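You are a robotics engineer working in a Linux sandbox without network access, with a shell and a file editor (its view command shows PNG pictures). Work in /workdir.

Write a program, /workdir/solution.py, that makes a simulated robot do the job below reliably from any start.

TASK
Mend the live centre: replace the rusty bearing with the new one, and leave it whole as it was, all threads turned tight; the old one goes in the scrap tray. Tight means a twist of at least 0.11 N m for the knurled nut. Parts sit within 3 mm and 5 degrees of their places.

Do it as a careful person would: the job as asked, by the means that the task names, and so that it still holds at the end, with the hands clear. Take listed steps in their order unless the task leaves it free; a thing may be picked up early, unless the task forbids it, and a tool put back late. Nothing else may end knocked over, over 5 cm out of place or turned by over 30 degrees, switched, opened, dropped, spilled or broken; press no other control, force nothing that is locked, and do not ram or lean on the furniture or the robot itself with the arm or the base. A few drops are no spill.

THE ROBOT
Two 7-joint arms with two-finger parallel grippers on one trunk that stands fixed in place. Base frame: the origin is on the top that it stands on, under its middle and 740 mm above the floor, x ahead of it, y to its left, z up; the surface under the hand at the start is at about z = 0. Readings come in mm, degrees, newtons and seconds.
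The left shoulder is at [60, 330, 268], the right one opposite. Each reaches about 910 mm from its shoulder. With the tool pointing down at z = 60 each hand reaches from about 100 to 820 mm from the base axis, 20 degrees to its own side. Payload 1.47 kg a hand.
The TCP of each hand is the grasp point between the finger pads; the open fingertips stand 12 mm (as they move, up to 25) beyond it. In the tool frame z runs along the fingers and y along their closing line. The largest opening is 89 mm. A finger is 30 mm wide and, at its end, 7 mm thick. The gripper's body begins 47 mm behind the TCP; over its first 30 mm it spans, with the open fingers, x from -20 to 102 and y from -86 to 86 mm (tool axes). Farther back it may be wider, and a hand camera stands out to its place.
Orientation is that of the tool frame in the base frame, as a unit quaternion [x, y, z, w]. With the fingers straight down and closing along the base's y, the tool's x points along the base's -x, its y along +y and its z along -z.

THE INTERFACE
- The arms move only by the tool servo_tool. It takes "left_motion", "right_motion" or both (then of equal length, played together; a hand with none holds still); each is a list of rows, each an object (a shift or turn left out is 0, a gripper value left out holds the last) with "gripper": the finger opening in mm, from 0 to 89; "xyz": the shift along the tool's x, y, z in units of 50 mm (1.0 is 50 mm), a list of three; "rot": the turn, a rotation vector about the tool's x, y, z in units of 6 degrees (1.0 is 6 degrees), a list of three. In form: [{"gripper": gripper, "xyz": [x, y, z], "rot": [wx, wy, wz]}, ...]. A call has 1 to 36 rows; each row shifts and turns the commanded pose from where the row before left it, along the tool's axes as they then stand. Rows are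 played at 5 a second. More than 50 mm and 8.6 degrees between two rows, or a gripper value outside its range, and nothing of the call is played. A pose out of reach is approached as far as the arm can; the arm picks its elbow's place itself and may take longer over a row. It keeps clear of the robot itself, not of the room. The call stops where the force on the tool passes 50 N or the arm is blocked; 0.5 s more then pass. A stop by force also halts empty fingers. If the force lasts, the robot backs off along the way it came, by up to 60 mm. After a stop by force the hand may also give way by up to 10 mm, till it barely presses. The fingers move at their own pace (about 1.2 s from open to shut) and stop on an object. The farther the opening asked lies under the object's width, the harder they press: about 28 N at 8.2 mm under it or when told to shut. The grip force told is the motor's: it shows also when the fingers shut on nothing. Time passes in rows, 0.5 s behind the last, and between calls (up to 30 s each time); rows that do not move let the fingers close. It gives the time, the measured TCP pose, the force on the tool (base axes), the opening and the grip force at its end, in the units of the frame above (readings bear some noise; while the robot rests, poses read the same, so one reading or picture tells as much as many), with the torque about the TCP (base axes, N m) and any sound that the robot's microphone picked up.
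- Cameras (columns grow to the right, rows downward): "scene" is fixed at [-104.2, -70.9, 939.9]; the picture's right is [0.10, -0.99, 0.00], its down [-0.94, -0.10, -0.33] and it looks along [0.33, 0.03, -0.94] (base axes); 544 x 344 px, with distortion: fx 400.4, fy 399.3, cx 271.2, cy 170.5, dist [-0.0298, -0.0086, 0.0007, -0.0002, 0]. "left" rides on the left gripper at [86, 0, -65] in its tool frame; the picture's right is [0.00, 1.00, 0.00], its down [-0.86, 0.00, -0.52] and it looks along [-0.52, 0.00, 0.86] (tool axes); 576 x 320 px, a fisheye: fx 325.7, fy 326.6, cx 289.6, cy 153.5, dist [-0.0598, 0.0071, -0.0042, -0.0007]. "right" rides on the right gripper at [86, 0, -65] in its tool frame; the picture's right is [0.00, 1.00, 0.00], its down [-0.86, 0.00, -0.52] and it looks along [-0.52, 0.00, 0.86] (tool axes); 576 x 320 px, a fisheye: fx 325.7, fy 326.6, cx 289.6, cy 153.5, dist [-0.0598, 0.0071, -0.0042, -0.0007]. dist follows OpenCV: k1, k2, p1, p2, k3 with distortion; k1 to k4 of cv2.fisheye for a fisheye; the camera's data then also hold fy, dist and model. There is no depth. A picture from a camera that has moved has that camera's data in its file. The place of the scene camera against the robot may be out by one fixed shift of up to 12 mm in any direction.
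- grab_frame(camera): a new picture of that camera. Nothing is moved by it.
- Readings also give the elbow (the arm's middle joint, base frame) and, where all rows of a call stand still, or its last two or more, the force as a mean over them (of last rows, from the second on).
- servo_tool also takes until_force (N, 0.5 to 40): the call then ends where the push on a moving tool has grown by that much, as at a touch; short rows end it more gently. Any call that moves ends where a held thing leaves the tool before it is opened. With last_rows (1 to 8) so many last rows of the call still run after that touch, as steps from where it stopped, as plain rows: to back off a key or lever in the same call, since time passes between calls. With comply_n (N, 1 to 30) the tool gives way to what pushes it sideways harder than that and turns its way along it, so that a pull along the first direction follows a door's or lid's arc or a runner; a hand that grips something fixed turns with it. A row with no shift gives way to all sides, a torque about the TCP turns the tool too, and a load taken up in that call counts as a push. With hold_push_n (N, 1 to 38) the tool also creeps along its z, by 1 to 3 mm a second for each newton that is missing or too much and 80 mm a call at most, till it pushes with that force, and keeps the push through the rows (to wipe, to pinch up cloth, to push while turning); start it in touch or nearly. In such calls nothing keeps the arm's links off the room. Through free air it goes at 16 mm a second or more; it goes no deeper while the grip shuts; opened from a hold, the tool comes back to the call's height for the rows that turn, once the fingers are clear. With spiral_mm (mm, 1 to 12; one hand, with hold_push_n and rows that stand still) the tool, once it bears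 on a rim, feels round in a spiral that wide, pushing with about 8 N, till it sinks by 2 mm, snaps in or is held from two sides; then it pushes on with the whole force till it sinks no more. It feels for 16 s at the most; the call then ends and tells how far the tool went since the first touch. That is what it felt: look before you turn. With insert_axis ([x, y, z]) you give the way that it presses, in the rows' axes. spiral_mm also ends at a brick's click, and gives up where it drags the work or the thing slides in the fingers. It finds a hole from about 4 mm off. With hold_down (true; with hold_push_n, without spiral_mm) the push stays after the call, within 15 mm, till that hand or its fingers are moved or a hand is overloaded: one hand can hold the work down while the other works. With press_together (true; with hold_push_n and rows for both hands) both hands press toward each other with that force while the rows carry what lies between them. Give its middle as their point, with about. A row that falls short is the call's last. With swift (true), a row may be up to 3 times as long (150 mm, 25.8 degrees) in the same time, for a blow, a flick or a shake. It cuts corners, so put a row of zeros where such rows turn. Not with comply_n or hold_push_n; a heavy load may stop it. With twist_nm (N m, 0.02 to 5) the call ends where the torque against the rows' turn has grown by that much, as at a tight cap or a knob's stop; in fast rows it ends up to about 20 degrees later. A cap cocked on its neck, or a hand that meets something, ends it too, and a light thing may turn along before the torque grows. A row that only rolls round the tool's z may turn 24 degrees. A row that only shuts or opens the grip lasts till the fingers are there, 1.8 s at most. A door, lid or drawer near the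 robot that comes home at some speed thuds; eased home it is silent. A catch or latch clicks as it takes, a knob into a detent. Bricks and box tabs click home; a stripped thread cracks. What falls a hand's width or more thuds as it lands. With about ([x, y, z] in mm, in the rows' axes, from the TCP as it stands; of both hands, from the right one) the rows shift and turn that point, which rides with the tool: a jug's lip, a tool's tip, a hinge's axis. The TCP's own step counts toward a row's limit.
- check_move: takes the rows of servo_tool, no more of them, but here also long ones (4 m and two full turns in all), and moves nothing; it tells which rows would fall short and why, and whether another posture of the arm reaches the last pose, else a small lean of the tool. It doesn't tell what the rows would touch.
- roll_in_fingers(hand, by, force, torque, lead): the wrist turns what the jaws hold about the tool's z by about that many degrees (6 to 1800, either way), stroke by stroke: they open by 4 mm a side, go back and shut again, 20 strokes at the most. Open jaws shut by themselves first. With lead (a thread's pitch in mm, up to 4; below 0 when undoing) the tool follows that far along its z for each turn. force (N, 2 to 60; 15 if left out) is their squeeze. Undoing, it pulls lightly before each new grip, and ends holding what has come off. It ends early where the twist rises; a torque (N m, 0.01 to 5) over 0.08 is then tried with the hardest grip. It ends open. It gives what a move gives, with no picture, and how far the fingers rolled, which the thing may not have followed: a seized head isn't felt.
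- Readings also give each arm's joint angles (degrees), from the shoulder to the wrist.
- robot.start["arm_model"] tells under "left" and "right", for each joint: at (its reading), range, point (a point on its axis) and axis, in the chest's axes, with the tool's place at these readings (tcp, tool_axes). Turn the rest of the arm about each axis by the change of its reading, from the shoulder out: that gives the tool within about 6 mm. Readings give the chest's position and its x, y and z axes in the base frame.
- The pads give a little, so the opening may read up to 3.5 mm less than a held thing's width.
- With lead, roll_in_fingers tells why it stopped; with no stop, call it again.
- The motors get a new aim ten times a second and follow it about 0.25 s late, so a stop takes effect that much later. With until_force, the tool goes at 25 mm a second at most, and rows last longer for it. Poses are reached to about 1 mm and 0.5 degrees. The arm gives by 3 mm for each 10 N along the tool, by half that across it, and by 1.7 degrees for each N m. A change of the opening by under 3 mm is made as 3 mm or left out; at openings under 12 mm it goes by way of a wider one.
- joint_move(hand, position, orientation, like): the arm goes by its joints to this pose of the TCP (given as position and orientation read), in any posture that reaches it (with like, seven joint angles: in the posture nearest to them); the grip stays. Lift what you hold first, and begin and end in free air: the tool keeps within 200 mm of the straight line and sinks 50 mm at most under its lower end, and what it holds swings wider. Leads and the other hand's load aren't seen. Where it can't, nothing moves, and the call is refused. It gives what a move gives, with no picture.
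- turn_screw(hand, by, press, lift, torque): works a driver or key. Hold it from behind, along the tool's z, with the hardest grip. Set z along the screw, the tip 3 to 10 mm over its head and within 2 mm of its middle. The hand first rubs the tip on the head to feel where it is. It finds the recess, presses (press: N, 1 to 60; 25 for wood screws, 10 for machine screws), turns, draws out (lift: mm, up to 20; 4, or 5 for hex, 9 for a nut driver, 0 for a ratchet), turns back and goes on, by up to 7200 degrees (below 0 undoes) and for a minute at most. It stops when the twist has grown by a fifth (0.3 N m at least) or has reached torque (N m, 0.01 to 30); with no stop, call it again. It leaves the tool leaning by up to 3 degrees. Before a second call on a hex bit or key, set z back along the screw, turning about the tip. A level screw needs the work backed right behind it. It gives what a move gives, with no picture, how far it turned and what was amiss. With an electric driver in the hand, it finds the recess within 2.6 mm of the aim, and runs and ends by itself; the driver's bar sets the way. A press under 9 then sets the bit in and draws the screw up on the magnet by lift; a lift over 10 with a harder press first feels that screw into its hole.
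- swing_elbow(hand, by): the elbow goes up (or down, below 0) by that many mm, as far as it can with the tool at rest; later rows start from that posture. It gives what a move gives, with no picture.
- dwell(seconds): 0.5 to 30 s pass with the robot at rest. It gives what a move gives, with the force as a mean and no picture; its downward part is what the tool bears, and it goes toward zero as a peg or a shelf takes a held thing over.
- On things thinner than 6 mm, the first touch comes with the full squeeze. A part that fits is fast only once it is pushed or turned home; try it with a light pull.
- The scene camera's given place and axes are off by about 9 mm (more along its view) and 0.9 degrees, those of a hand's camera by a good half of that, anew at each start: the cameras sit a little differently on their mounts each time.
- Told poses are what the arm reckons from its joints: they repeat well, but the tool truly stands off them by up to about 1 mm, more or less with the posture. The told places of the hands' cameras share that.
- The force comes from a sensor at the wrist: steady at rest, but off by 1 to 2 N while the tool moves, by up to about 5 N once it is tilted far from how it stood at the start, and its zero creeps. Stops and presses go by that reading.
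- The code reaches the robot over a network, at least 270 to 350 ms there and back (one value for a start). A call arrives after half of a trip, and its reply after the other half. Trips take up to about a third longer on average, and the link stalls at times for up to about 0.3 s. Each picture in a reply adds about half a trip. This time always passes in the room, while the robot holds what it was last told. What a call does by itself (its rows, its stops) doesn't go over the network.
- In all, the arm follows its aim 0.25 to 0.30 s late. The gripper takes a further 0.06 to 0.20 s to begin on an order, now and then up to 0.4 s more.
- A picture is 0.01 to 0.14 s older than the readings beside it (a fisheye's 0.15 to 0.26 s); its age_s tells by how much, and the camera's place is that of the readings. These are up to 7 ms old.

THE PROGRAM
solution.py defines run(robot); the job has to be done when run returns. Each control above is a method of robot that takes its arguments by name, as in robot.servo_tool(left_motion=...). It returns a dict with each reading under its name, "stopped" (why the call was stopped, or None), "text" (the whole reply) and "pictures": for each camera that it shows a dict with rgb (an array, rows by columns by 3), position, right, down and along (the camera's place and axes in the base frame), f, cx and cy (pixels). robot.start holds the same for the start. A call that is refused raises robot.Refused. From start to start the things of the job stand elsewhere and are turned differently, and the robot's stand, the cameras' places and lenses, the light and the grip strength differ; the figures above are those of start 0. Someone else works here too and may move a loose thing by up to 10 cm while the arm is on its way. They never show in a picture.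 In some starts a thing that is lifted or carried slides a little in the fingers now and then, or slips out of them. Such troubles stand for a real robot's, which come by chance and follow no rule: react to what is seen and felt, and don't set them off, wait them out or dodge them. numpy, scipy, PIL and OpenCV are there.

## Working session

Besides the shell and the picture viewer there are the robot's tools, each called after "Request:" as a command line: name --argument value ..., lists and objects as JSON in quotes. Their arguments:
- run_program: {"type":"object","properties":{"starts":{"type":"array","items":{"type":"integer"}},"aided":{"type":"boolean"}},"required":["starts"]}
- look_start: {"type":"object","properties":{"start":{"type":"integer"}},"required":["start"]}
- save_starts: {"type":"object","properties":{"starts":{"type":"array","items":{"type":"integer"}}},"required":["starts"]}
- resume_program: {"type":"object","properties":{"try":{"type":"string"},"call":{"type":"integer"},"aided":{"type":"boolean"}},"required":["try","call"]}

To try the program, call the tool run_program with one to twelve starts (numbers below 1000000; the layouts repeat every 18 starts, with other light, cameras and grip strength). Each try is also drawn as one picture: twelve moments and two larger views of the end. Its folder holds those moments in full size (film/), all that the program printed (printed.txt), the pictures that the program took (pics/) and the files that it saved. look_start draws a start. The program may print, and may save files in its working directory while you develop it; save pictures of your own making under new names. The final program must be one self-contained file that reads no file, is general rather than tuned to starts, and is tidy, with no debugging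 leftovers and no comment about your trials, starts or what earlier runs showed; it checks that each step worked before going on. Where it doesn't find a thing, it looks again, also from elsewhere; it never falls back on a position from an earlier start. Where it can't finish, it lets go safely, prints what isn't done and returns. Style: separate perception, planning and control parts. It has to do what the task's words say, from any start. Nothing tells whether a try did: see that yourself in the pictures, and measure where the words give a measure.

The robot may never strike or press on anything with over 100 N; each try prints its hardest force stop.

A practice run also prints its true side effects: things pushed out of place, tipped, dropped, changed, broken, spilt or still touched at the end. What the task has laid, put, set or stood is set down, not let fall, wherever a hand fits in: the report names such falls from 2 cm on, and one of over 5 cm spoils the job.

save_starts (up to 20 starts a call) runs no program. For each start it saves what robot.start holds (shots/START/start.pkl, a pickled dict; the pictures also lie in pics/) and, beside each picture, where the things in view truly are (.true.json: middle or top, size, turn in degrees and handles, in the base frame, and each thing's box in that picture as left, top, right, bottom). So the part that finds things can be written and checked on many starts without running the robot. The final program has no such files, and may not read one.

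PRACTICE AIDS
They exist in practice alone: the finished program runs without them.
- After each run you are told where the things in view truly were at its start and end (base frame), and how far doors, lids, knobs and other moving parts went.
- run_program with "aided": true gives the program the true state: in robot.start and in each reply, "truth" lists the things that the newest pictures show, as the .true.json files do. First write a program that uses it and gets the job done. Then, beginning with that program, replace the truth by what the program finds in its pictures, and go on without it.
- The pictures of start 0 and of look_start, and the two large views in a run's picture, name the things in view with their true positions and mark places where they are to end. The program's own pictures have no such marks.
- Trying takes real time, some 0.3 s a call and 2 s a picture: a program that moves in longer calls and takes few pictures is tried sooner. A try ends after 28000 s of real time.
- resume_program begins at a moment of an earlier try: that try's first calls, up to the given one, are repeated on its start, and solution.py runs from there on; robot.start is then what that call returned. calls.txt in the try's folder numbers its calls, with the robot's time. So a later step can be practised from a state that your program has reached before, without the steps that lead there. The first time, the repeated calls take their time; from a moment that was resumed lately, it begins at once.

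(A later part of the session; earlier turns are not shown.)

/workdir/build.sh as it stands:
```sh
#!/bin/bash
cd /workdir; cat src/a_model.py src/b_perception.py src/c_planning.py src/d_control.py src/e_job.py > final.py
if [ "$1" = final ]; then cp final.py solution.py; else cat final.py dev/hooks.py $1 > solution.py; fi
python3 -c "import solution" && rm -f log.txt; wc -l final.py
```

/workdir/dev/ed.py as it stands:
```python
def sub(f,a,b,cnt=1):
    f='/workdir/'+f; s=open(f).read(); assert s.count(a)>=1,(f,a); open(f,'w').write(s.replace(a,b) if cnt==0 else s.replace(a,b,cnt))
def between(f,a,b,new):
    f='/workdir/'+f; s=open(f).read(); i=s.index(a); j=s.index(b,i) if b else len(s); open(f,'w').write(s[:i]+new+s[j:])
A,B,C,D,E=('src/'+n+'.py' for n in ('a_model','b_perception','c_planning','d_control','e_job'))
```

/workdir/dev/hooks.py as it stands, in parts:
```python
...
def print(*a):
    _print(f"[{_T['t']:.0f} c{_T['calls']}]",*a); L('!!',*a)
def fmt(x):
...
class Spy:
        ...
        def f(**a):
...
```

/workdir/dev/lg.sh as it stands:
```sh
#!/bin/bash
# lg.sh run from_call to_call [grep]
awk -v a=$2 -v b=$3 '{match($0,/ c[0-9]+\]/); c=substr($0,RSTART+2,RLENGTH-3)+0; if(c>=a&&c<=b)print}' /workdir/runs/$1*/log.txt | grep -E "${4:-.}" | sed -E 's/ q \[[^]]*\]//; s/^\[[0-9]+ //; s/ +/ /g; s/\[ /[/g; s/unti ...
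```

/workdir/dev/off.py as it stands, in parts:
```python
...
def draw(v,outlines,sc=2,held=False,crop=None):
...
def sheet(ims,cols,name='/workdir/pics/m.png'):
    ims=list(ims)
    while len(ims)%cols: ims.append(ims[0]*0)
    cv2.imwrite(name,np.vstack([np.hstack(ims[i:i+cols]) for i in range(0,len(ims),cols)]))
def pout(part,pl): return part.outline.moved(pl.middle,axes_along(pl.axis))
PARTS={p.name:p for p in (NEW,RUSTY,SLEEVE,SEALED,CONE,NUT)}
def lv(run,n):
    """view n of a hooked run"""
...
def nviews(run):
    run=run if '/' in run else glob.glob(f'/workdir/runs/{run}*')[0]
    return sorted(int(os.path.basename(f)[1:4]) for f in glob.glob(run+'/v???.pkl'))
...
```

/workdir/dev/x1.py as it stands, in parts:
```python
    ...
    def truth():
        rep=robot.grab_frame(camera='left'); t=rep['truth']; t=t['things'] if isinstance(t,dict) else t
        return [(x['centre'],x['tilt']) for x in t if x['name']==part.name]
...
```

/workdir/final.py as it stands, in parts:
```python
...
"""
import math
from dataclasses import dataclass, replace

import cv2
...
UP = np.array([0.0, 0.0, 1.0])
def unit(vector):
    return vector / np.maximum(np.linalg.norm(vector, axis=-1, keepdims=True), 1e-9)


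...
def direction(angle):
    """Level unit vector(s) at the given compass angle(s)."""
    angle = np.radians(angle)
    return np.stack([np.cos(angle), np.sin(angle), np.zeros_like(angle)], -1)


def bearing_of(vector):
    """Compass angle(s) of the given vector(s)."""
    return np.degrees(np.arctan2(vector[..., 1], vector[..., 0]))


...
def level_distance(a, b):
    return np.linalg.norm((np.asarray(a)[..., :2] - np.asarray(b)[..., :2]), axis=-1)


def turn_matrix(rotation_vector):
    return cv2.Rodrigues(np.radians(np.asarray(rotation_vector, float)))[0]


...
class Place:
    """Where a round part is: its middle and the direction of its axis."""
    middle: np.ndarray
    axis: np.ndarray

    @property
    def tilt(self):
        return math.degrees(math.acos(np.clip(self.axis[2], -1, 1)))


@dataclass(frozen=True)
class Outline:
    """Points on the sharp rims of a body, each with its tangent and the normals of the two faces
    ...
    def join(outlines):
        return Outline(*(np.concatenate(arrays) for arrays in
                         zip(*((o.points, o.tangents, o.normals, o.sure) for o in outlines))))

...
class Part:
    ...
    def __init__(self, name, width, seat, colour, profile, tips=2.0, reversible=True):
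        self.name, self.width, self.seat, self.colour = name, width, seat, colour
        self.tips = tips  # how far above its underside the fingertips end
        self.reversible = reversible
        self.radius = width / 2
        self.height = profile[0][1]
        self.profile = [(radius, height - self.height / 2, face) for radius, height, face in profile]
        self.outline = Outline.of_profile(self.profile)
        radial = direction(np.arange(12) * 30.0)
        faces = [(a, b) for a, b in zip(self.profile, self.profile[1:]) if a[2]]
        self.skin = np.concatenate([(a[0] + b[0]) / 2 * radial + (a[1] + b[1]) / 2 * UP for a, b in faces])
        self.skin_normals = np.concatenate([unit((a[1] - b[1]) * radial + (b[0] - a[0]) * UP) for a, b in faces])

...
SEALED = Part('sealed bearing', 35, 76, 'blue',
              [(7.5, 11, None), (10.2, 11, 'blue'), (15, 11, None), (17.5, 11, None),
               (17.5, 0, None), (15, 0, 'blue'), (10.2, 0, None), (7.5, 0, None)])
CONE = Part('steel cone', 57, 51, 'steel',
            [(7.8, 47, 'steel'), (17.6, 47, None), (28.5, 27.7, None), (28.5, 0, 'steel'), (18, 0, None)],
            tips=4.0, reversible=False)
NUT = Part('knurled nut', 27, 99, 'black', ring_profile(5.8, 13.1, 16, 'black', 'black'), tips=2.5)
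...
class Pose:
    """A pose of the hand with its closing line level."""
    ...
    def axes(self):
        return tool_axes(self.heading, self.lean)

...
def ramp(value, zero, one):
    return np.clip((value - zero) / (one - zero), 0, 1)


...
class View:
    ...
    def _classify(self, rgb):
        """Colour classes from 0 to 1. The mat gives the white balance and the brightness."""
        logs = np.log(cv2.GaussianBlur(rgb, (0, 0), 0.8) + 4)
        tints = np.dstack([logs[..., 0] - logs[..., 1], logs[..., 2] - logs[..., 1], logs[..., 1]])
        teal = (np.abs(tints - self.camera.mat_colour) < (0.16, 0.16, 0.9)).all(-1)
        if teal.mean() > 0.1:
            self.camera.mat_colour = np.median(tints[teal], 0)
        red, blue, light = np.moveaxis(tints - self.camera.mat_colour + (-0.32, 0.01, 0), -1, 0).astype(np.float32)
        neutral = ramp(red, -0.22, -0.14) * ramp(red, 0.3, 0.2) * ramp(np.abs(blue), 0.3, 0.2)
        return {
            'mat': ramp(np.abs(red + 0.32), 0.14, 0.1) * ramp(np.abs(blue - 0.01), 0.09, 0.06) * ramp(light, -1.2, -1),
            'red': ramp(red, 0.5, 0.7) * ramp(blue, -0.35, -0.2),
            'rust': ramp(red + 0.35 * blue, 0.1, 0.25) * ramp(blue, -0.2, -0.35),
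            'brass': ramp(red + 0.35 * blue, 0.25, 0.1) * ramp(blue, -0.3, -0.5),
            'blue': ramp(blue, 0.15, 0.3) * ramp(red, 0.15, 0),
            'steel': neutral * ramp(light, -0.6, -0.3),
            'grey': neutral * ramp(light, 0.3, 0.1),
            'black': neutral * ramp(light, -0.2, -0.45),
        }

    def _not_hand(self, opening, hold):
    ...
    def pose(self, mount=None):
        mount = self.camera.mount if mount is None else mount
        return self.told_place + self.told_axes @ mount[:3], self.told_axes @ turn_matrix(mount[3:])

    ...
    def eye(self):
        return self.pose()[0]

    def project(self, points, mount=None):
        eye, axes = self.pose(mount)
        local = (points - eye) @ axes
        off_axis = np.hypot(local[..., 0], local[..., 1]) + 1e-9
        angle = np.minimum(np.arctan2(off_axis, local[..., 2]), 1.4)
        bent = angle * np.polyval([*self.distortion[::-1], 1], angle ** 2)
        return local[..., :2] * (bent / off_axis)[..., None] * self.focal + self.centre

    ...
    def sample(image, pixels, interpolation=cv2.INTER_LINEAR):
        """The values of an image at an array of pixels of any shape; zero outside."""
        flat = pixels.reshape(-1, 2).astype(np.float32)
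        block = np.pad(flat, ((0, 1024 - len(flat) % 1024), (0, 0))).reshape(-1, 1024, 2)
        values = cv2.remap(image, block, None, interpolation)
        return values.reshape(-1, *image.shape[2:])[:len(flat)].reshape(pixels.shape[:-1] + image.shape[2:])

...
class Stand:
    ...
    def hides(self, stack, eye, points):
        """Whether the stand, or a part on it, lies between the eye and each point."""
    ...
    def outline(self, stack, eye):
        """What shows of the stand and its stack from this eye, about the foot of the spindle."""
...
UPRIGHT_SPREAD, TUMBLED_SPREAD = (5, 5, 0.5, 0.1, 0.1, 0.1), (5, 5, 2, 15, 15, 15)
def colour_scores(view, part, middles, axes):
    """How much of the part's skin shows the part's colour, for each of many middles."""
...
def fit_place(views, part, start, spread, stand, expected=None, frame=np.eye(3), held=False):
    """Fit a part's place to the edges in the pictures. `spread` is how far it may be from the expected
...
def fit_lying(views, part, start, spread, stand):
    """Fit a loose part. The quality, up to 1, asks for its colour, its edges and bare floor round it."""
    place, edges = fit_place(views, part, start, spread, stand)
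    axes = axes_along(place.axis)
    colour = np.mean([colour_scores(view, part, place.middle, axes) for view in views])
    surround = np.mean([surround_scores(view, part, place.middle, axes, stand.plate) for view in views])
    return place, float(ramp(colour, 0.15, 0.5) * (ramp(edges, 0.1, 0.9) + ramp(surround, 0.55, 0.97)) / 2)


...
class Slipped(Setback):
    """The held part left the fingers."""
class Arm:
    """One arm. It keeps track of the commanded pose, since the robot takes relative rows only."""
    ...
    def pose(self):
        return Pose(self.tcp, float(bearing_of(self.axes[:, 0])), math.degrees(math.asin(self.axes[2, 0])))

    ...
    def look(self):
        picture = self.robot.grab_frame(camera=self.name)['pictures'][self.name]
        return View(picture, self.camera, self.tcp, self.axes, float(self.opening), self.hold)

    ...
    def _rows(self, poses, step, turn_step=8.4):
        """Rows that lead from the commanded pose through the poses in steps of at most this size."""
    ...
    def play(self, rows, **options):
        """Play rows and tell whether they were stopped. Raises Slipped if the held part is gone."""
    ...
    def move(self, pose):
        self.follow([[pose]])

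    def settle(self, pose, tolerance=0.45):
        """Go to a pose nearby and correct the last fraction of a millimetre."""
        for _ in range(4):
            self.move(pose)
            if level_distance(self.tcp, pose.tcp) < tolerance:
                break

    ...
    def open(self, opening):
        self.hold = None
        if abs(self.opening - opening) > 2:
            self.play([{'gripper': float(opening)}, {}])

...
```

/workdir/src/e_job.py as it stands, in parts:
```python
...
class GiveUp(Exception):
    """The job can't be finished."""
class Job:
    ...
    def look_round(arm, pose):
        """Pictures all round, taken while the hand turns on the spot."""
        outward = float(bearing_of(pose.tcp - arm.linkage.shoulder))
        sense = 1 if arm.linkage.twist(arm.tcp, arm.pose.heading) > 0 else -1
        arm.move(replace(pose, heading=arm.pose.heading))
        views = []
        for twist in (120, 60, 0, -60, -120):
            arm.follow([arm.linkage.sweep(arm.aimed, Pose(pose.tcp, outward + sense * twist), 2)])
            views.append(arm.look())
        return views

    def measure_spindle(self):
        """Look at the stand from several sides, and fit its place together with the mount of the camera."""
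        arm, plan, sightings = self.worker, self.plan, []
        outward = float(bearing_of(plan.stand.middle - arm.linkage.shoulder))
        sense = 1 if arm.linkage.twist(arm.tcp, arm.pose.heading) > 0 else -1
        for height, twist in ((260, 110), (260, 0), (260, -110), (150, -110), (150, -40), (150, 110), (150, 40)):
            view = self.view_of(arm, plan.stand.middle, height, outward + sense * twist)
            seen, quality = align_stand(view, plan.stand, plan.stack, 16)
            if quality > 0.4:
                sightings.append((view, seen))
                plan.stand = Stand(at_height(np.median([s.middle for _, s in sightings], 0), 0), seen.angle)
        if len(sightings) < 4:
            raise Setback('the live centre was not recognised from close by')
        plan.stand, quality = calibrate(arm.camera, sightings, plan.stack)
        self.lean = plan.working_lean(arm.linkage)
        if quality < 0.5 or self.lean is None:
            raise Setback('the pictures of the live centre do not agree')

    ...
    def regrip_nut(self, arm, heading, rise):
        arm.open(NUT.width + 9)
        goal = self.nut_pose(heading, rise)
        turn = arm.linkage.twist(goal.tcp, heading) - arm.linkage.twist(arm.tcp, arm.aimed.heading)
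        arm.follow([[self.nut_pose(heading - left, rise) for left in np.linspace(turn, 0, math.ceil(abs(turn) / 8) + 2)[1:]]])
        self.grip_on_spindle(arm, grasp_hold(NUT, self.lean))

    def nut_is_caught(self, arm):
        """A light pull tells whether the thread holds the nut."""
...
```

```bash
cd /workdir && cat > /tmp/e2.py <<'EOF'
exec(open('/workdir/dev/ed.py').read())
between(E,"        outward = float(bearing_of(pose.tcp - arm.linkage.shoulder))\n        sense = 1 if arm.linkage.twist(arm.tcp, arm.pose.heading) > 0 else -1\n        arm.move","    def measure_spindle",'''        outward = float(bearing_of(pose.tcp - arm.linkage.shoulder))
        arm.move(replace(pose, heading=arm.pose.heading))
        views = []
        for twist in arm.winding * np.array([120, 60, 0, -60, -120]):
            with suppress(Setback):  # a picture from short of the pose serves as well
                arm.move(Pose(pose.tcp, outward + twist))
            views.append(arm.look())
        return views

''')
sub(E,"        sense = 1 if arm.linkage.twist(arm.tcp, arm.pose.heading) > 0 else -1\n        for height, twist","        sense = arm.winding\n        for height, twist")
sub(A,"import math\n","import math\nfrom contextlib import suppress\n")
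sub(D,"    @property\n    def held_place",'''    @property
    def winding(self):
        """To which side the wrist is wound: 1 for anticlockwise seen from above, else -1."""
        return 1 if self.linkage.inward * self.joints[6] < 0 else -1

    @property
    def held_place''')
EOF
python3 /tmp/e2.py; ./build.sh; cat > /tmp/v.py <<'EOF'
exec(open('/workdir/dev/off.py').read())
ims=[]
for n,m,t,a in ((26,[222.6,-158.6,15.5],50,-14),(27,[216.4,-177.8,19.3],53,-35),(36,[293.4,-258.7,14.3],70,150),(37,[293.4,-258.7,14.3],70,150)):
    v=lv('021_start9',n); ax=np.cos(np.radians(t))*UP+np.sin(np.radians(t))*direction(a*1.)
    im=draw(v,[pout(NUT,Place(np.array(m),ax))],crop=(m,140)); ims.append(im)
    v.rgb=(np.dstack([v.colours['black'],v.colours['mat'],v.colours['red']])[:,:,::-1]*255).astype(np.uint8); ims.append(draw(v,[],crop=(m,140)))
sheet(ims,4)
EOF
python3 /tmp/v.py
```

```text
1854 final.py
```

View /workdir/pics/m.png

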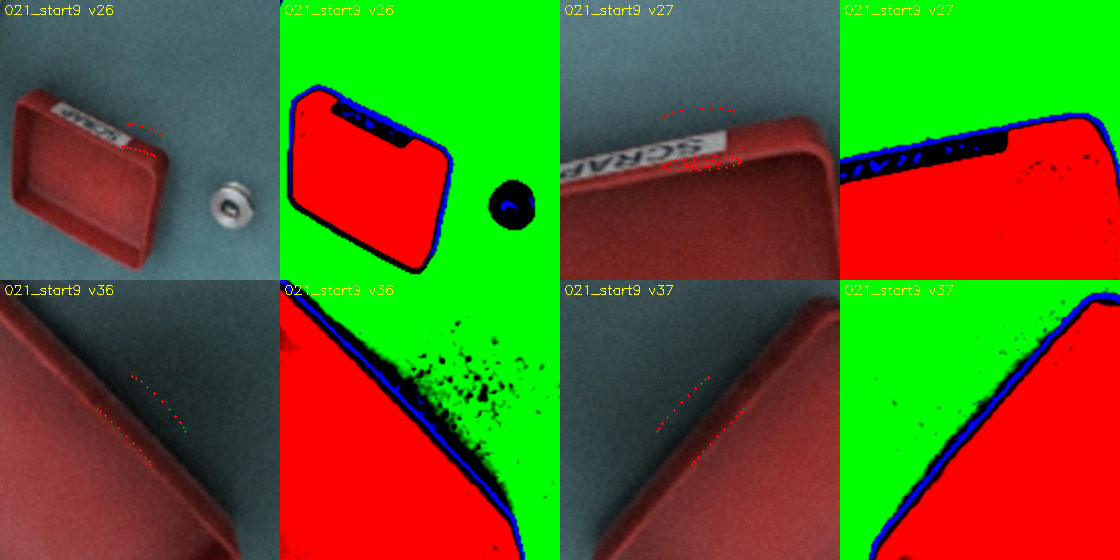

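```bash
cd /workdir && cat dev/t8.py dev/t9.py; cat > /tmp/c.py <<'EOF'
exec(open('/workdir/dev/off.py').read())
from collections import defaultdict
res=defaultdict(list)
for run in sorted(glob.glob('/workdir/runs/02[01]_*')):
    if 'start14' in run or 'start9' in run: continue
    for n in nviews(run)[12::2]:
        v=lv(run,n)
        for name,t in v.truth.items():
            p=PARTS.get(name)
            if p and t['tilt']<2 and t['centre'][2]<p.height/2+5 and not(v.hold and v.hold.part is p):
                m=np.array(t['centre'],float); px=v.project(p.outline.points+m)
                if v.sample(v.beyond_hand,px).min()>.5 and not v.stand.hides(v.stack,v.eye,p.outline.points+m).any():
                    pl,q=fit_lying([v],p,Place(m,UP),UPRIGHT_SPREAD,v.stand)
                    res[name].append((colour_scores(v,p,pl.middle,np.eye(3)),q))
for k,r in res.items(): print(k,len(r),np.percentile(np.array(r),[0,3,10,50],axis=0).T)
EOF
python3 /tmp/c.py
```

```text
exec(open('/workdir/dev/off.py').read())
R=[]
for run in sys.argv[2:]:
    plan=plan_of(run); seen=[]
    for n in nviews(run):
        v=lv(run,n); key=np.r_[v.tcp,100*v.axes[:2,0]]
        stand,stack=(v.stand,v.stack) if n>10 else (plan.stand,plan.stack)
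        if level_distance(v.tcp,stand.middle)<10 and v.tcp[2]<200 and not v.hold and n>17:
            for pi,p in enumerate(PARTS.values()):
                t=v.truth.get(p.name); pl,q=find_on_shaft(v,p,stand)
                on=bool(t) and level_distance(np.array(t['centre']),stand.middle)<5
                R.append((run,n,pi,2,on,(pl.middle[2]-t['centre'][2]) if on and pl else 999,q,0,*(pl.middle if pl else (0,0,0)),p in stack,len(stack) and stack[-1] is p))
        if any(np.abs(key-k).max()<8 for k in seen): continue
        seen.append(key)
        if len(seen)>70: break
        for pi,p in enumerate(PARTS.values()):
            if v.hold and v.hold.part is p: continue
            t=v.truth.get(p.name)
            vis=bool(t) and t['centre'][2]<30 and v.sample(v.beyond_hand,v.project(p.outline.points+t['centre'])).min()>.9 and level_distance(np.array(t['centre']),v.eye)<1.7*v.eye[2]
            for axes in ((UP,),resting_axes(p)) if len(seen)%6==pi else ((UP,),):
                pl,q=find_lying(v,p,plan.floors(),stand,stack,axes)
                err=np.linalg.norm(pl.middle-t['centre']) if t and pl else 999
                R.append((run,n,pi,len(axes)==1,vis,err,q,v.pixels_per_mm(pl.middle) if pl else 0,*(pl.middle if pl else (0,0,0)),pl.tilt if pl else 0,0))
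pickle.dump(R,open(f'/tmp/f{sys.argv[1]}.pkl','wb'))
import pickle,glob,numpy as np
np.set_printoptions(suppress=True,linewidth=220,precision=2)
R=sum((pickle.load(open(f,'rb')) for f in glob.glob('/tmp/f?.pkl')),[]); X=np.array([r[1:] for r in R],float)
def show(tag,idx): print('  ',tag,'; '.join(f"{R[i][0][-7:]} v{R[i][1]} {X[i,5]:.2f} e{min(X[i,4],99):.0f} {X[i,7:10].round().astype(int)}{'' if X[i,2] else 'T'}" for i in idx))
for pi,nm in enumerate('NEW RUSTY SLEEVE SEALED CONE NUT'.split()):
    m=X[:,1]==pi; V=m&(X[:,2]==1)&(X[:,3]==1); T=V&(X[:,4]<12); F=m&(X[:,2]<2)&(X[:,4]>25)
    print(nm,'visible',V.sum(),'hit',T.sum(),'q',np.percentile(X[T,5],[0,5,20,50]))
    show('low',np.nonzero(V)[0][np.argsort((X[:,5]*T)[V])][:3]); show('false',np.nonzero(F)[0][np.argsort(-X[F,5])][:3])
    S=m&(X[:,2]==2); T=S&(X[:,3]==1)&(X[:,11]==1); F=S&(X[:,3]==0)&(X[:,10]==0)
    if T.any(): print('   shaft true',np.percentile(X[T,5],[0,50,100]),'dz',np.percentile(X[T,4],[0,50,100]),'false',np.sort(X[F,5])[-3:])
new bearing 65 [[0.39 0.41 0.61 0.96]
 [0.19 0.26 0.46 1.  ]]
knurled nut 100 [[0.   0.   0.01 0.72]
 [0.   0.   0.   0.9 ]]
steel cone 43 [[0.88 0.93 0.96 0.96]
 [0.53 0.58 0.96 1.  ]]
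sealed bearing 55 [[0.57 0.77 0.96 0.96]
 [0.71 0.88 0.99 1.  ]]
brass sleeve 48 [[0.73 0.77 0.91 0.95]
 [0.69 0.8  0.94 0.99]]
rusty bearing 31 [[0.39 0.57 0.8  0.92]
 [0.64 0.68 0.77 0.97]]
```

```bash
cd /workdir && cat > /tmp/c.py <<'EOF'
exec(open('/workdir/dev/off.py').read())
ims=[];p=NUT
for run in sorted(glob.glob('/workdir/runs/02[01]_*')):
    if 'start14' in run or 'start9' in run: continue
    out=[];k=0
    for n in nviews(run)[18:]:
        v=lv(run,n); t=v.truth.get(p.name)
        if t and t['tilt']<2 and t['centre'][2]<p.height/2+5 and not(v.hold and v.hold.part is p):
            m=np.array(t['centre'],float); px=v.project(p.outline.points+m)
            if v.sample(v.beyond_hand,px).min()>.5 and not v.stand.hides(v.stack,v.eye,p.outline.points+m).any():
                pl,q=fit_lying([v],p,Place(m,UP),UPRIGHT_SPREAD,v.stand); c=colour_scores(v,p,pl.middle,np.eye(3))
                out.append(f'{c:.2f}'[1:])
                if c<.4 and k<2: k+=1; ims.append(draw(v,[],crop=(m,75)))
    print(run[-8:],' '.join(out))
sheet(ims[:24],8)
EOF
python3 /tmp/c.py
```

```text
0_start1 .77 .73 .71 .73 .72 .00 .00 .73 .71 .73 .71 .72 .72 .73 .73 .73 .73 .72 .73 .00 .00 .00 .73 .72 .73 .73 .73 .78
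_start10 .53 .73 .73 .73 .00 .00 .02 .00 .00 .72 .72 .76
_start13 .74 .66 .08 .63 .26 .64 .16 .60 .01 .10 .59 .01 .52 .58 .54 .62 .50 .25 .55 .62 .30 .54 .36
0_start2 .77 .73 .73 .73 .73 .73 .77
0_start3 .77 .77
0_start7 .76 .75 .72 .75 .73 .75 .72 .75 .71 .74 .74 .74 .74 .74 .74 .74 .74 .74 .72 .72 .72 .72 .72 .74 .77
_start12 .76 .76 .73 .77 .74 .77 .73 .77 .73 .76 .75 .76 .76 .76 .76 .75 .76 .76 .76 .76
_start15 .76 .71 .29 .73 .57 .30 .26 .71 .77
_start16 .76 .16 .18 .76 .76 .76 .73 .70 .70 .70 .21 .00 .22 .77
_start17 .64 .00 .00 .66 .00 .00 .78
1_start4 .76 .77 .73 .77 .74 .77 .74 .77 .73 .43 .01 .25 .76 .75 .76 .76 .75 .76 .76 .75 .76 .76 .76 .76
1_start8 .26 .29 .76 .00 .00 .36 .38 .67 .70 .70 .39 .40 .00 .00 .77
```

View /workdir/pics/m.png

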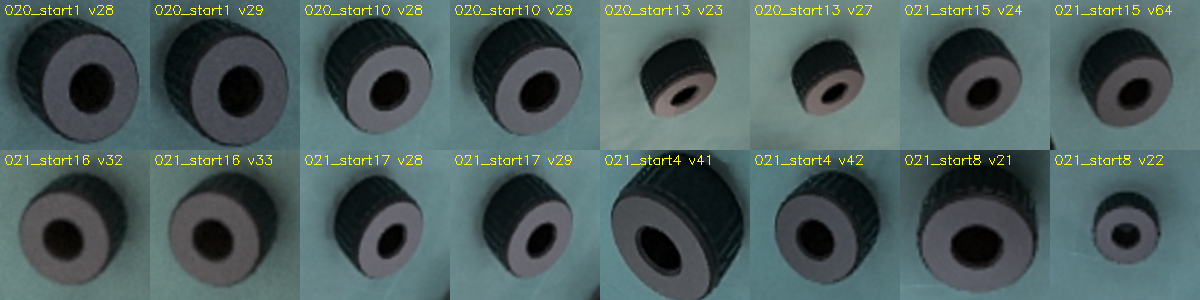

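```bash
cd /workdir && cat > /tmp/c.py <<'EOF'
exec(open('/workdir/dev/off.py').read())
from collections import defaultdict
S=defaultdict(list)
def tints(v):
    logs=np.log(cv2.GaussianBlur(v.rgb.astype(np.float32),(0,0),.8)+4)
    t=np.dstack([logs[...,0]-logs[...,1],logs[...,2]-logs[...,1],logs[...,1]])
    return (t-v.camera.mat_colour+(-.32,.01,0)).astype(np.float32)
rad=direction(np.arange(24)*15.)
for run in sorted(glob.glob('/workdir/runs/02[01]_*')+glob.glob('/workdir/runs/018*')):
    if 'start14' in run: continue
    for n in nviews(run)[10::2]:
        v=lv(run,n); T=tints(v)
        for name,t in v.truth.items():
          p=PARTS.get(name)
          if p and t['tilt']<2 and t['centre'][2]<p.height/2+5 and not(v.hold and v.hold.part is p):
            m=np.array(t['centre'],float); px=v.project(p.outline.points+m)
            if v.sample(v.beyond_hand,px).min()>.5 and not v.stand.hides(v.stack,v.eye,p.outline.points+m).any():
                pl,_=fit_place([v],p,Place(m,UP),UPRIGHT_SPREAD,v.stand); m=pl.middle
                a,b=p.profile[0],p.profile[1 if p is not SEALED else 3]
                S[name,'top'].append(np.median(v.sample(T,v.project(m+rad*(a[0]+b[0])/2+a[1]*UP)),0))
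                pts=m+rad*p.radius+(-10 if p is CONE else 0)*UP; f=(unit(v.eye-pts)*rad).sum(-1)>.3
                if f.any(): S[name,'wall'].append(np.median(v.sample(T,v.project(pts[f])),0))
        mm=v.colours['mat']*v.beyond_hand>.5
        if mm.any(): S['mat','dark1%'].append([0,0,np.percentile(T[mm][:,2],1)])
for k in sorted(S): print(k,len(S[k]),*np.percentile(np.array(S[k]),[1,10,50,90,99],axis=0).T)
EOF
python3 /tmp/c.py
```

```text
('brass sleeve', 'top') 62 [-0.04  0.1   0.21  0.26  0.27] [-1.11 -1.03 -0.86 -0.61 -0.48] [-0.37 -0.21 -0.04  0.51  0.73]
('brass sleeve', 'wall') 62 [-0.21 -0.18 -0.15 -0.11 -0.09] [-1.05 -0.98 -0.84 -0.74 -0.68] [-1.09 -0.98 -0.79 -0.63 -0.41]
('knurled nut', 'top') 126 [-0.06 -0.05 -0.03 -0.    0.03] [0.   0.02 0.03 0.06 0.07] [-1.21 -1.11 -0.91 -0.13 -0.06]
('knurled nut', 'wall') 126 [-0.59 -0.51 -0.46 -0.39 -0.3 ] [-0.    0.01  0.05  0.07  0.09] [-1.94 -1.82 -1.63 -1.43 -1.34]
('mat', 'dark1%') 617 [0. 0. 0. 0. 0.] [0. 0. 0. 0. 0.] [-0.95 -0.88 -0.68 -0.45 -0.31]
('new bearing', 'top') 166 [-0.19 -0.07 -0.02  0.01  0.02] [-0.05 -0.04 -0.02  0.    0.05] [-0.22 -0.03  0.29  0.72  0.8 ]
('new bearing', 'wall') 143 [-0.29 -0.11 -0.06 -0.02  0.  ] [-0.16 -0.13 -0.05 -0.01  0.01] [-0.75 -0.59 -0.21  0.1   0.45]
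('rusty bearing', 'top') 58 [0.46 0.48 0.5  0.53 0.6 ] [-0.45 -0.43 -0.39 -0.33 -0.3 ] [-0.95 -0.81 -0.63 -0.27 -0.15]
('rusty bearing', 'wall') 49 [0.45 0.58 0.79 0.99 1.07] [-0.45 -0.38 -0.32 -0.25 -0.15] [-2.58 -2.41 -2.18 -1.45 -1.18]
('sealed bearing', 'top') 73 [-0.56 -0.52 -0.42 -0.27 -0.19] [0.34 0.44 0.57 0.63 0.64] [-0.55 -0.46 -0.21  0.03  0.33]
('sealed bearing', 'wall') 73 [-0.36 -0.35 -0.29 -0.22 -0.18] [-0.01  0.    0.01  0.02  0.02] [-0.68 -0.63 -0.42 -0.21  0.07]
('steel cone', 'top') 61 [-0.1  -0.07 -0.03  0.01  0.02] [-0.05 -0.05 -0.01  0.02  0.05] [-0.07  0.    0.43  0.73  0.89]
('steel cone', 'wall') 61 [-0.34 -0.33 -0.31 -0.22 -0.2 ] [-0.02 -0.    0.01  0.02  0.02] [-0.58 -0.46 -0.35 -0.23 -0.12]
```

```bash
cd /workdir && cat > /tmp/e3.py <<'EOF'
exec(open('/workdir/dev/ed.py').read())
sub(B,"""            'grey': neutral * ramp(light, 0.3, 0.1),
            'black': neutral * ramp(light, -0.2, -0.45),
""","""            'grey': neutral * ramp(light, 0.3, 0.1),
            'black': cv2.medianBlur(ramp(red, 0.3, 0.2) * ramp(np.abs(blue), 0.3, 0.2) * ramp(light, 0.15, 0)
                                    * ramp(red - 0.5 * np.minimum(light + 0.9, 0), -0.22, -0.14), 5),
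""")
sub(A,"""        radial = direction(np.arange(12) * 30.0)
        faces = [(a, b) for a, b in zip(self.profile, self.profile[1:]) if a[2]]
        self.skin = np.concatenate([(a[0] + b[0]) / 2 * radial + (a[1] + b[1]) / 2 * UP for a, b in faces])
""","""        radial, share = direction(np.arange(18) * 20.0), np.tile([[0.25], [0.5], [0.75]], (6, 1))
        faces = [(a, b) for a, b in zip(self.profile, self.profile[1:]) if a[2]]
        self.skin = np.concatenate([(a[0] + share * (b[0] - a[0])) * radial + (a[1] + share * (b[1] - a[1])) * UP for a, b in faces])
""")
EOF
python3 /tmp/e3.py; python3 /tmp/v.py; cp pics/m.png /tmp/m1.png; cat > /tmp/c.py <<'EOF'
exec(open('/workdir/dev/off.py').read())
ims=[];p=NUT
for run,n in (('020_start1',28),('020_start13',23),('021_start8',22),('021_start4',41)):
    v=lv(run+('' if run!='020_start1' else ''),n) if run!='020_start1' else lv('/workdir/runs/020_start1',n); m=v.truth[p.name]['centre']
    ims.append(draw(v,[],crop=(m,140))); v.rgb=(np.dstack([v.colours['black'],v.colours['mat'],v.colours['red']])[:,:,::-1]*255).astype(np.uint8); ims.append(draw(v,[],crop=(m,140)))
sheet(ims,4); cv2.imwrite('/workdir/pics/m.png',np.vstack([cv2.imread('/tmp/m1.png'),cv2.imread('/workdir/pics/m.png')]))
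EOF
python3 /tmp/c.py
```

```text
(no output)
```

View /workdir/pics/m.png

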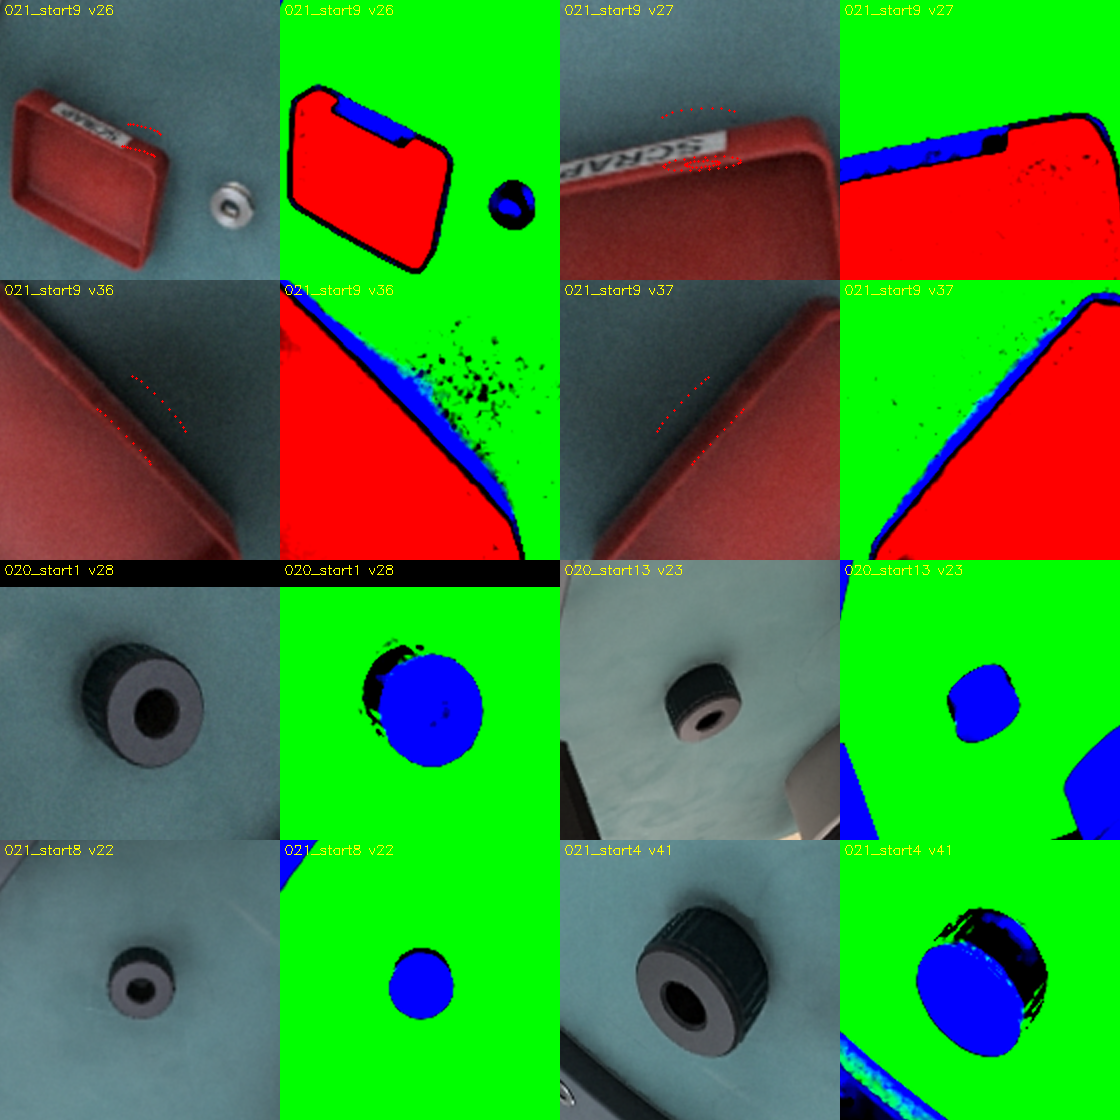

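```bash
cd /workdir && cat > /tmp/e3.py <<'EOF'
exec(open('/workdir/dev/ed.py').read())
between(B,"            'black': cv2.medianBlur(","        }\n","""            'black': cv2.medianBlur(np.maximum(neutral * ramp(light, 0.15, 0), ramp(light, -1.1, -1.35) * ramp(red, 0.3, 0.2)), 5),
""")
sub(B,"return place, float(ramp(colour, 0.15, 0.5) * (ramp(edges","return place, float(ramp(colour, 0.25, 0.65) * (ramp(edges")
EOF
python3 /tmp/e3.py; rm -f /tmp/f?.pkl; (timeout 560 python3 dev/t8.py 1 021_start9 020_start13 021_start8 >/tmp/o1 2>&1 & timeout 560 python3 dev/t8.py 2 021_start17 020_start10 018_start11 >/tmp/o2 2>&1; wait); cat /tmp/o1 /tmp/o2; python3 dev/t9.py
```

```text
Traceback (most recent call last):
  File "/workdir/dev/t9.py", line 6, in <module>
    m=X[:,1]==pi; V=m&(X[:,2]==1)&(X[:,3]==1); T=V&(X[:,4]<12); F=m&(X[:,2]<2)&(X[:,4]>25)
      ~^^^^^
IndexError: too many indices for array: array is 1-dimensional, but 2 were indexed
```

```bash
cd /workdir && export OMP_NUM_THREADS=1 OPENBLAS_NUM_THREADS=1; sed -i 's/^R=\[\]$/R=[]; cv2.setNumThreads(1)/' dev/t8.py; nohup python3 dev/t8.py 1 021_start9 020_start13 021_start8 >/tmp/o1 2>&1 & 
cd /workdir; export OMP_NUM_THREADS=1 OPENBLAS_NUM_THREADS=1; nohup python3 dev/t8.py 2 021_start17 020_start10 018_start11 >/tmp/o2 2>&1 &
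cd /workdir; dev/lg.sh 021_start17 100 135 | head -70
```

```text
c100] l 2 [176.1 -9.5 134.9] h38 l-0.2 F [0.3 -0.5 0.1] Tz 0.01 op 35.6 
c101] l 28 [172.9 -11.6 134.4] h-162 l0.3 F [0.3 -0.3 0.3] Tz 0.0 op 35.6 
c102] l 3 [172.7 -11.1 134.2] h-162 l0.4 F [-0.5 1.6 0.1] Tz 0.0 op 27.2 
c103] l 27 [175.4 -10.3 134.8] h38 l0.2 F [4.7 2.7 0.8] Tz 0.0 op 26.4 
c104] l 6 {'uf': 4.5} [172.4 -11.5 138.7] h38 l-0.0 F [0.6 0.2 0.7] Tz 0.0 op 26.4 
c104] = nut_is_caught -> False
c105] = learn_hold v19 -> (H[0. 0. 19.3]u0.0s[-1.8 -0.3 19.3]u-0.4 0.94) TRUE[172.0, -12.0, 120.0]t0inhand[-0.6 0.1 18.7]
c106] l 5 {'uf': 14} [172.8 -11.6 147.7] h38 l-0.1 F [0.4 -0.2 -0.4] Tz 0.0 op 26.4 
c106] > lay_aside left
c108] l 19 [196.7 -143. 86.3] h20 l0.0 F [0.3 -0.1 -0.4] Tz 0.0 op 26.4 
c108] > set_down left [198.8 -142.4 27.3]h20l0
c109] = find_in_hand v20 -> (H[0. 0. 19.3]u0.0s[-1.8 -0.3 19.3]u-0.4 0.96) TRUE[196.0, -143.0, 67.0]t0inhand[-0.7 -0.2 19.3]
c110] l 12 {'uf': 5} [197.2 -142.9 37.3] h20 l-0.1 F [0.2 -0.3 -0.3] Tz 0.02 op 26.4 
c111] l 18 {'uf': 3.0} [196.6 -143. 27.2] h20 l0.0 F [0.3 -0.4 0.3] Tz 0.0 op 26.4 STOP12 force on the to 
c112] l 2 [196.5 -142.9 27.1] h20 l0.0 F [0.2 -0.1 0.3] Tz 0.01 op 42.8 
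c113] l 4 [196.7 -142.4 83.7] h20 l0.0 F [0.2 -0.3 0.1] Tz 0.01 op 42.8 
c114] = find_lying v21 knurled nut -> (P[195.4 -143.3 8.1]t0@-160 1.00) TRUE[196.0, -143.0, 8.0]t0
c114] > attempt take off the steel cone .
c114] > lift_off steel cone
c115] l 2 [196.7 -142.4 83.5] h20 l0.0 F [-0.1 0.2 0. ] Tz 0.0 op 72.8 
c117] l 19 [175.4 -10.3 151.7] h-61 l-0.0 F [0. -0.1 0.5] Tz 0.01 op 72.8 
c118] = find_on_shaft v22 steel cone -> (P[175.4 -11.3 75.8]t0@-169 0.87) TRUE[175.0, -10.0, 74.0]t0
c119] l 3 [175.1 -10.5 151.7] h-61 l0.2 F [0.2 -0.3 0.3] Tz 0.0 op 72.8 
c120] l 21 {'uf': 6} [175.3 -10.2 75.6] h-61 l0.2 F [0.3 0. 0.3] Tz 0.01 op 72.8 
c121] l 3 [175.3 -10.4 76. ] h-61 l0.2 F [0. -0.4 1.2] Tz 0.0 op 56.8 
c122] = learn_hold v23 -> (H[0. 0. 1.9]u0.0s[-0.6 0.9 1.9]u-0.4 0.87) TRUE[175.0, -10.0, 75.0]t0inhand[-0.5 0.1 1. ]
c123] l 20 {'uf': 14} [174.9 -10.5 146.2] h-61 l0.2 F [0.1 -0.3 -4.7] Tz 0.0 op 56.8 
c123] > lay_aside left
c125] l 19 [234.3 134.1 85.7] h-40 l-0.1 F [0.1 -0.2 -5. ] Tz 0.01 op 56.8 
c125] > set_down left [235. 133.7 25.4]h-40l0
c126] = find_in_hand v24 -> (H[0. 0. 1.9]u0.0s[-0.6 0.9 1.9]u-0.4 0.82) TRUE[234.0, 134.0, 84.0]t1inhand[-0.2 0.3 1.7]
c127] l 13 {'uf': 5} [234.4 134.4 35.1] h-40 l-0.1 F [0.1 -0.4 -4.7] Tz 0.01 op 56.8 
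c128] l 18 {'uf': 3.0} [234.5 134.3 25.4] h-40 l-0.1 F [0.4 -0.1 -5. ] Tz 0.0 op 56.8 STOP13 force on the to 
c129] l 2 [234.6 134.1 24.9] h-40 l-0.1 F [0.3 0.1 0.3] Tz 0.0 op 73.2 
c130] l 4 [234.5 134.4 77.3] h-40 l-0.3 F [0.2 0. 0. ] Tz 0.01 op 73.2 
c131] = find_lying v25 steel cone -> (P[234. 134.3 23.9]t0@-24 1.00) TRUE[234.0, 135.0, 24.0]t0
c131] > attempt take off the sealed bearing .
c131] > lift_off sealed bearing
c132] l 2 [234.4 134.3 77.2] h-40 l-0.3 F [-0.1 0. 0. ] Tz 0.0 op 51.2 
c134] l 20 [174.9 -10.1 152.4] h-61 l0.2 F [0.1 -0.3 0.4] Tz 0.01 op 51.2 
c135] = find_on_shaft v26 sealed bearing -> (P[174.4 -11.1 81.8]t1@35 0.91) TRUE[175.0, -10.0, 82.0]t0
```

```bash
cd /workdir && dev/lg.sh 021_start17 62 100 | cut -c1-110
```

```text
c62] l 3 [174.7 -10.1 126.3] h-161 l0.0 F [0. -0.1 0.2] Tz 0.01 op 27.2 
c63] l 27 [175.3 -10. 127.1] h39 l0.2 F [0.1 1.7 2.7] Tz -0.01 op 27.2 
c64] l 2 [175.3 -10.3 126.5] h39 l0.3 F [0. -0.1 0. ] Tz 0.01 op 36.4 
c65] l 28 [175.2 -10.3 126.5] h-161 l-0.1 F [0.4 -0.5 0.1] Tz 0.01 op 36.4 
c66] l 3 [175.2 -10.3 126.6] h-161 l-0.1 F [0. 0.4 0.2] Tz 0.02 op 26.8 
c67] l 27 [175. -10.2 127.3] h39 l-0.1 F [-0.3 -0.2 0.4] Tz 0.04 op 26.8 
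c68] l 2 [175. -10.2 127.2] h39 l-0.1 F [0.2 0.1 0. ] Tz 0.01 op 36.0 
c69] l 29 [174.8 -10.5 127.6] h-161 l-0.1 F [0. -0.1 0. ] Tz 0.01 op 36.0 
c70] l 3 [174.8 -10.4 127.6] h-161 l-0.1 F [0. 0. 0.1] Tz -0.01 op 26.4 
c71] l 27 [175.4 -10. 128.6] h39 l0.0 F [2.6 1.1 2.2] Tz -0.02 op 26.4 
c72] l 2 [174.6 -10.1 127.4] h39 l0.0 F [0.3 0. 0.2] Tz 0.0 op 35.6 
c73] l 28 [174.8 -10.5 127.9] h-161 l-0.1 F [0.3 0. 0.1] Tz 0.0 op 35.6 
c74] l 3 [174.6 -10.4 128. ] h-161 l-0.1 F [0.4 -0.2 0.3] Tz 0.01 op 27.2 
c75] l 27 [175.7 -9.7 128.9] h39 l-0.5 F [2.9 1.4 2.3] Tz -0.01 op 27.2 
c76] l 2 [174.7 -9.8 127.8] h39 l-0.5 F [0.5 -0.3 0.2] Tz 0.01 op 36.4 
c77] l 28 [174.7 -10.3 128.8] h-161 l0.3 F [0.2 -0.1 0. ] Tz 0.01 op 36.4 
c78] l 3 [174.8 -10.5 128.9] h-161 l0.3 F [0.6 -1.1 0.3] Tz 0.01 op 26.8 
c79] l 27 [175.8 -9.9 129.5] h39 l0.0 F [3.4 0.1 0.2] Tz -0.01 op 26.8 
c80] l 2 [174.5 -10. 129.5] h39 l0.0 F [0.1 0.1 -0.1] Tz 0.01 op 36.0 
c81] l 29 [175.2 -10.2 129.5] h-161 l0.1 F [0.2 0. 0. ] Tz 0.01 op 36.0 
c82] l 3 [175.2 -10.3 129.6] h-161 l0.1 F [0.4 -0.3 0.2] Tz -0.01 op 26.4 
c83] l 27 [175. -10.4 130.5] h39 l0.1 F [0. 0.7 2.7] Tz -0.01 op 26.4 
c84] l 2 [175. -10.3 129.4] h39 l0.1 F [0.5 -0.1 0.2] Tz 0.01 op 35.6 
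c85] l 28 [175.2 -10.5 130.9] h-161 l0.2 F [0.1 0. 0.3] Tz 0.0 op 35.6 
c86] l 3 [175.1 -10.4 130.9] h-161 l0.2 F [0.3 0.1 0.4] Tz 0.0 op 27.2 
c87] l 27 [175.3 -10.1 131.5] h39 l0.4 F [2.9 0.7 2.8] Tz -0.02 op 27.2 
c88] l 2 [174.3 -10.1 130.6] h39 l0.4 F [0. -0.1 -0.1] Tz 0.01 op 36.4 
c89] l 29 [174.5 -10.3 131.5] h-161 l-0.2 F [0.4 0. 0.2] Tz 0.01 op 36.4 
c90] l 3 [174.6 -10.4 131.5] h-161 l-0.2 F [0.2 -0.4 0. ] Tz 0.02 op 26.8 
c91] l 27 [175.4 -9.9 132.2] h39 l-0.0 F [3.1 0.8 2.7] Tz -0.01 op 26.8 
c92] l 6 {'uf': 4.5} [175.4 -9.9 132.2] h39 l-0.0 F [0.9 -0.4 0.3] Tz 0.02 op 26.8 STOP3 force on the too 
c93] l 3 [175.3 -9.9 132.2] h39 l0.0 F [4. -1.4 -2.5] Tz 0.04 op 26.8 
c93] = nut_is_caught -> True
c94] l 2 [175.3 -9.9 132.1] h39 l0.0 F [0.2 -0.3 -0.1] Tz 0.01 op 36.0 
c95] l 28 [174. -10.9 134.1] h-162 l-0.1 F [0.3 0. 0.4] Tz 0.01 op 36.0 
c96] l 3 [173.9 -10.8 134.2] h-162 l-0.1 F [-0.1 0.6 0.4] Tz -0.01 op 26.4 
c97] l 27 [176. -9.5 135. ] h39 l0.1 F [4.1 3.7 3.2] Tz -0.01 op 26.4 
c98] l 6 {'uf': 4.5} [176. -9.5 135. ] h39 l0.1 F [2.7 2.1 1.1] Tz 0.0 op 26.4 STOP4 force on the too 
c99] l 3 [176.1 -9.5 135. ] h38 l-0.1 F [9.7 5. 1.2] Tz -0.01 op 26.4 
c99] = nut_is_caught -> True
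c100] l 2 [176.1 -9.5 134.9] h38 l-0.2 F [0.3 -0.5 0.1] Tz 0.01 op 35.6 
```

```bash
cd /workdir && cat > /tmp/e4.py <<'EOF'
exec(open('/workdir/dev/ed.py').read())
sub(E,"""np.linspace(turn, 0, math.ceil(abs(turn) / 8) + 2)[1:]]])
""","""np.linspace(turn, 0, math.ceil(abs(turn) / 8) + 2)[1:]]])
        if level_distance(arm.tcp, goal.tcp) > 0.7:
            arm.settle(goal)
""")
EOF
python3 /tmp/e4.py; cat > dev/drop.py <<'EOF'

# ---- recovery practice: let go of a carried part on purpose
import random
_R={'left':3,'rng':None}
_follow=Arm.follow
def follow(s,legs):
    job=_T['job']
    if _R['rng'] is None: _R['rng']=random.Random(int(1000*abs(s.camera.mat_colour).sum()*1000)+SEED)
    r=_R['rng']; poses=[p for leg in legs for p in leg]
    if s.hold and _R['left'] and len(poses)>5 and job.plan and min(level_distance(p.tcp,job.plan.stand.middle) for p in (s.aimed,poses[-1]))<12 and r.random()<P_DROP:
        _R['left']-=1; want=r.uniform(*ZONE); part=s.hold.part
        rows=s._rows(poses,20); tcp,axes=s._aim; d=[]
        for row in rows:
            tcp=tcp+axes@(50*np.array(row['xyz'])); axes=axes@turn_matrix(6*np.array(row['rot'])); d.append(level_distance(tcp,job.plan.stand.middle))
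        k=int(np.argmin(np.abs(np.array(d)-want)))
        if k>30: s.play(rows[:k-10]); rows=rows[k-10:]; d=d[k-10:]; k=10
        rows=rows[:k+3]; rows[k]=dict(rows[k],gripper=float(part.width+12)); hold=s.hold
        s.play(rows+[{},{'gripper':12.}]+[{}]*0) if False else None
        s.hold=None; s.play(rows+[{}]); s.hold=hold
        _R['last']=part.name; print('DROP',part.name,f'at {d[k]:.0f} mm', 'leaving' if d[0]<d[-1] else 'coming')
        raise Slipped('dropped on purpose')
    return _follow(s,legs)
Arm.follow=follow
_find=Job.find
def find(s,part):
    try: _find(s,part)
    finally:
        t=_T['truth'].get(part.name); pl=s.plan.loose.get(part)
        print('  found',fmt(pl) if pl else 'on shaft' if part in s.plan.stack else 'nothing','true',t and t['centre'],t and t['tilt'],t and f"d{level_distance(t['centre'],s.plan.stand.middle):.0f}")
Job.find=find
_attempt=Job.attempt
def attempt(s,name,step,tries=8):
    def st():
        if any(t['centre'][2]<-100 for n,t in _T['truth'].items() if n in('knurled nut','steel cone','brass sleeve','sealed bearing','new bearing','rusty bearing')): raise GiveUp('ON THE FLOOR')
        return step()
    return _attempt(s,name,st,tries)
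Job.attempt=attempt
SEED,P_DROP,ZONE=1,0.4,(10,110)
EOF
sed -i '/if False else None/d' dev/drop.py; ./build.sh dev/drop.py; sleep 400; cat /tmp/o1 /tmp/o2; ls /tmp/f?.pkl
```

```text
1856 final.pyls: cannot access '/tmp/f?.pkl': No such file or directory
```

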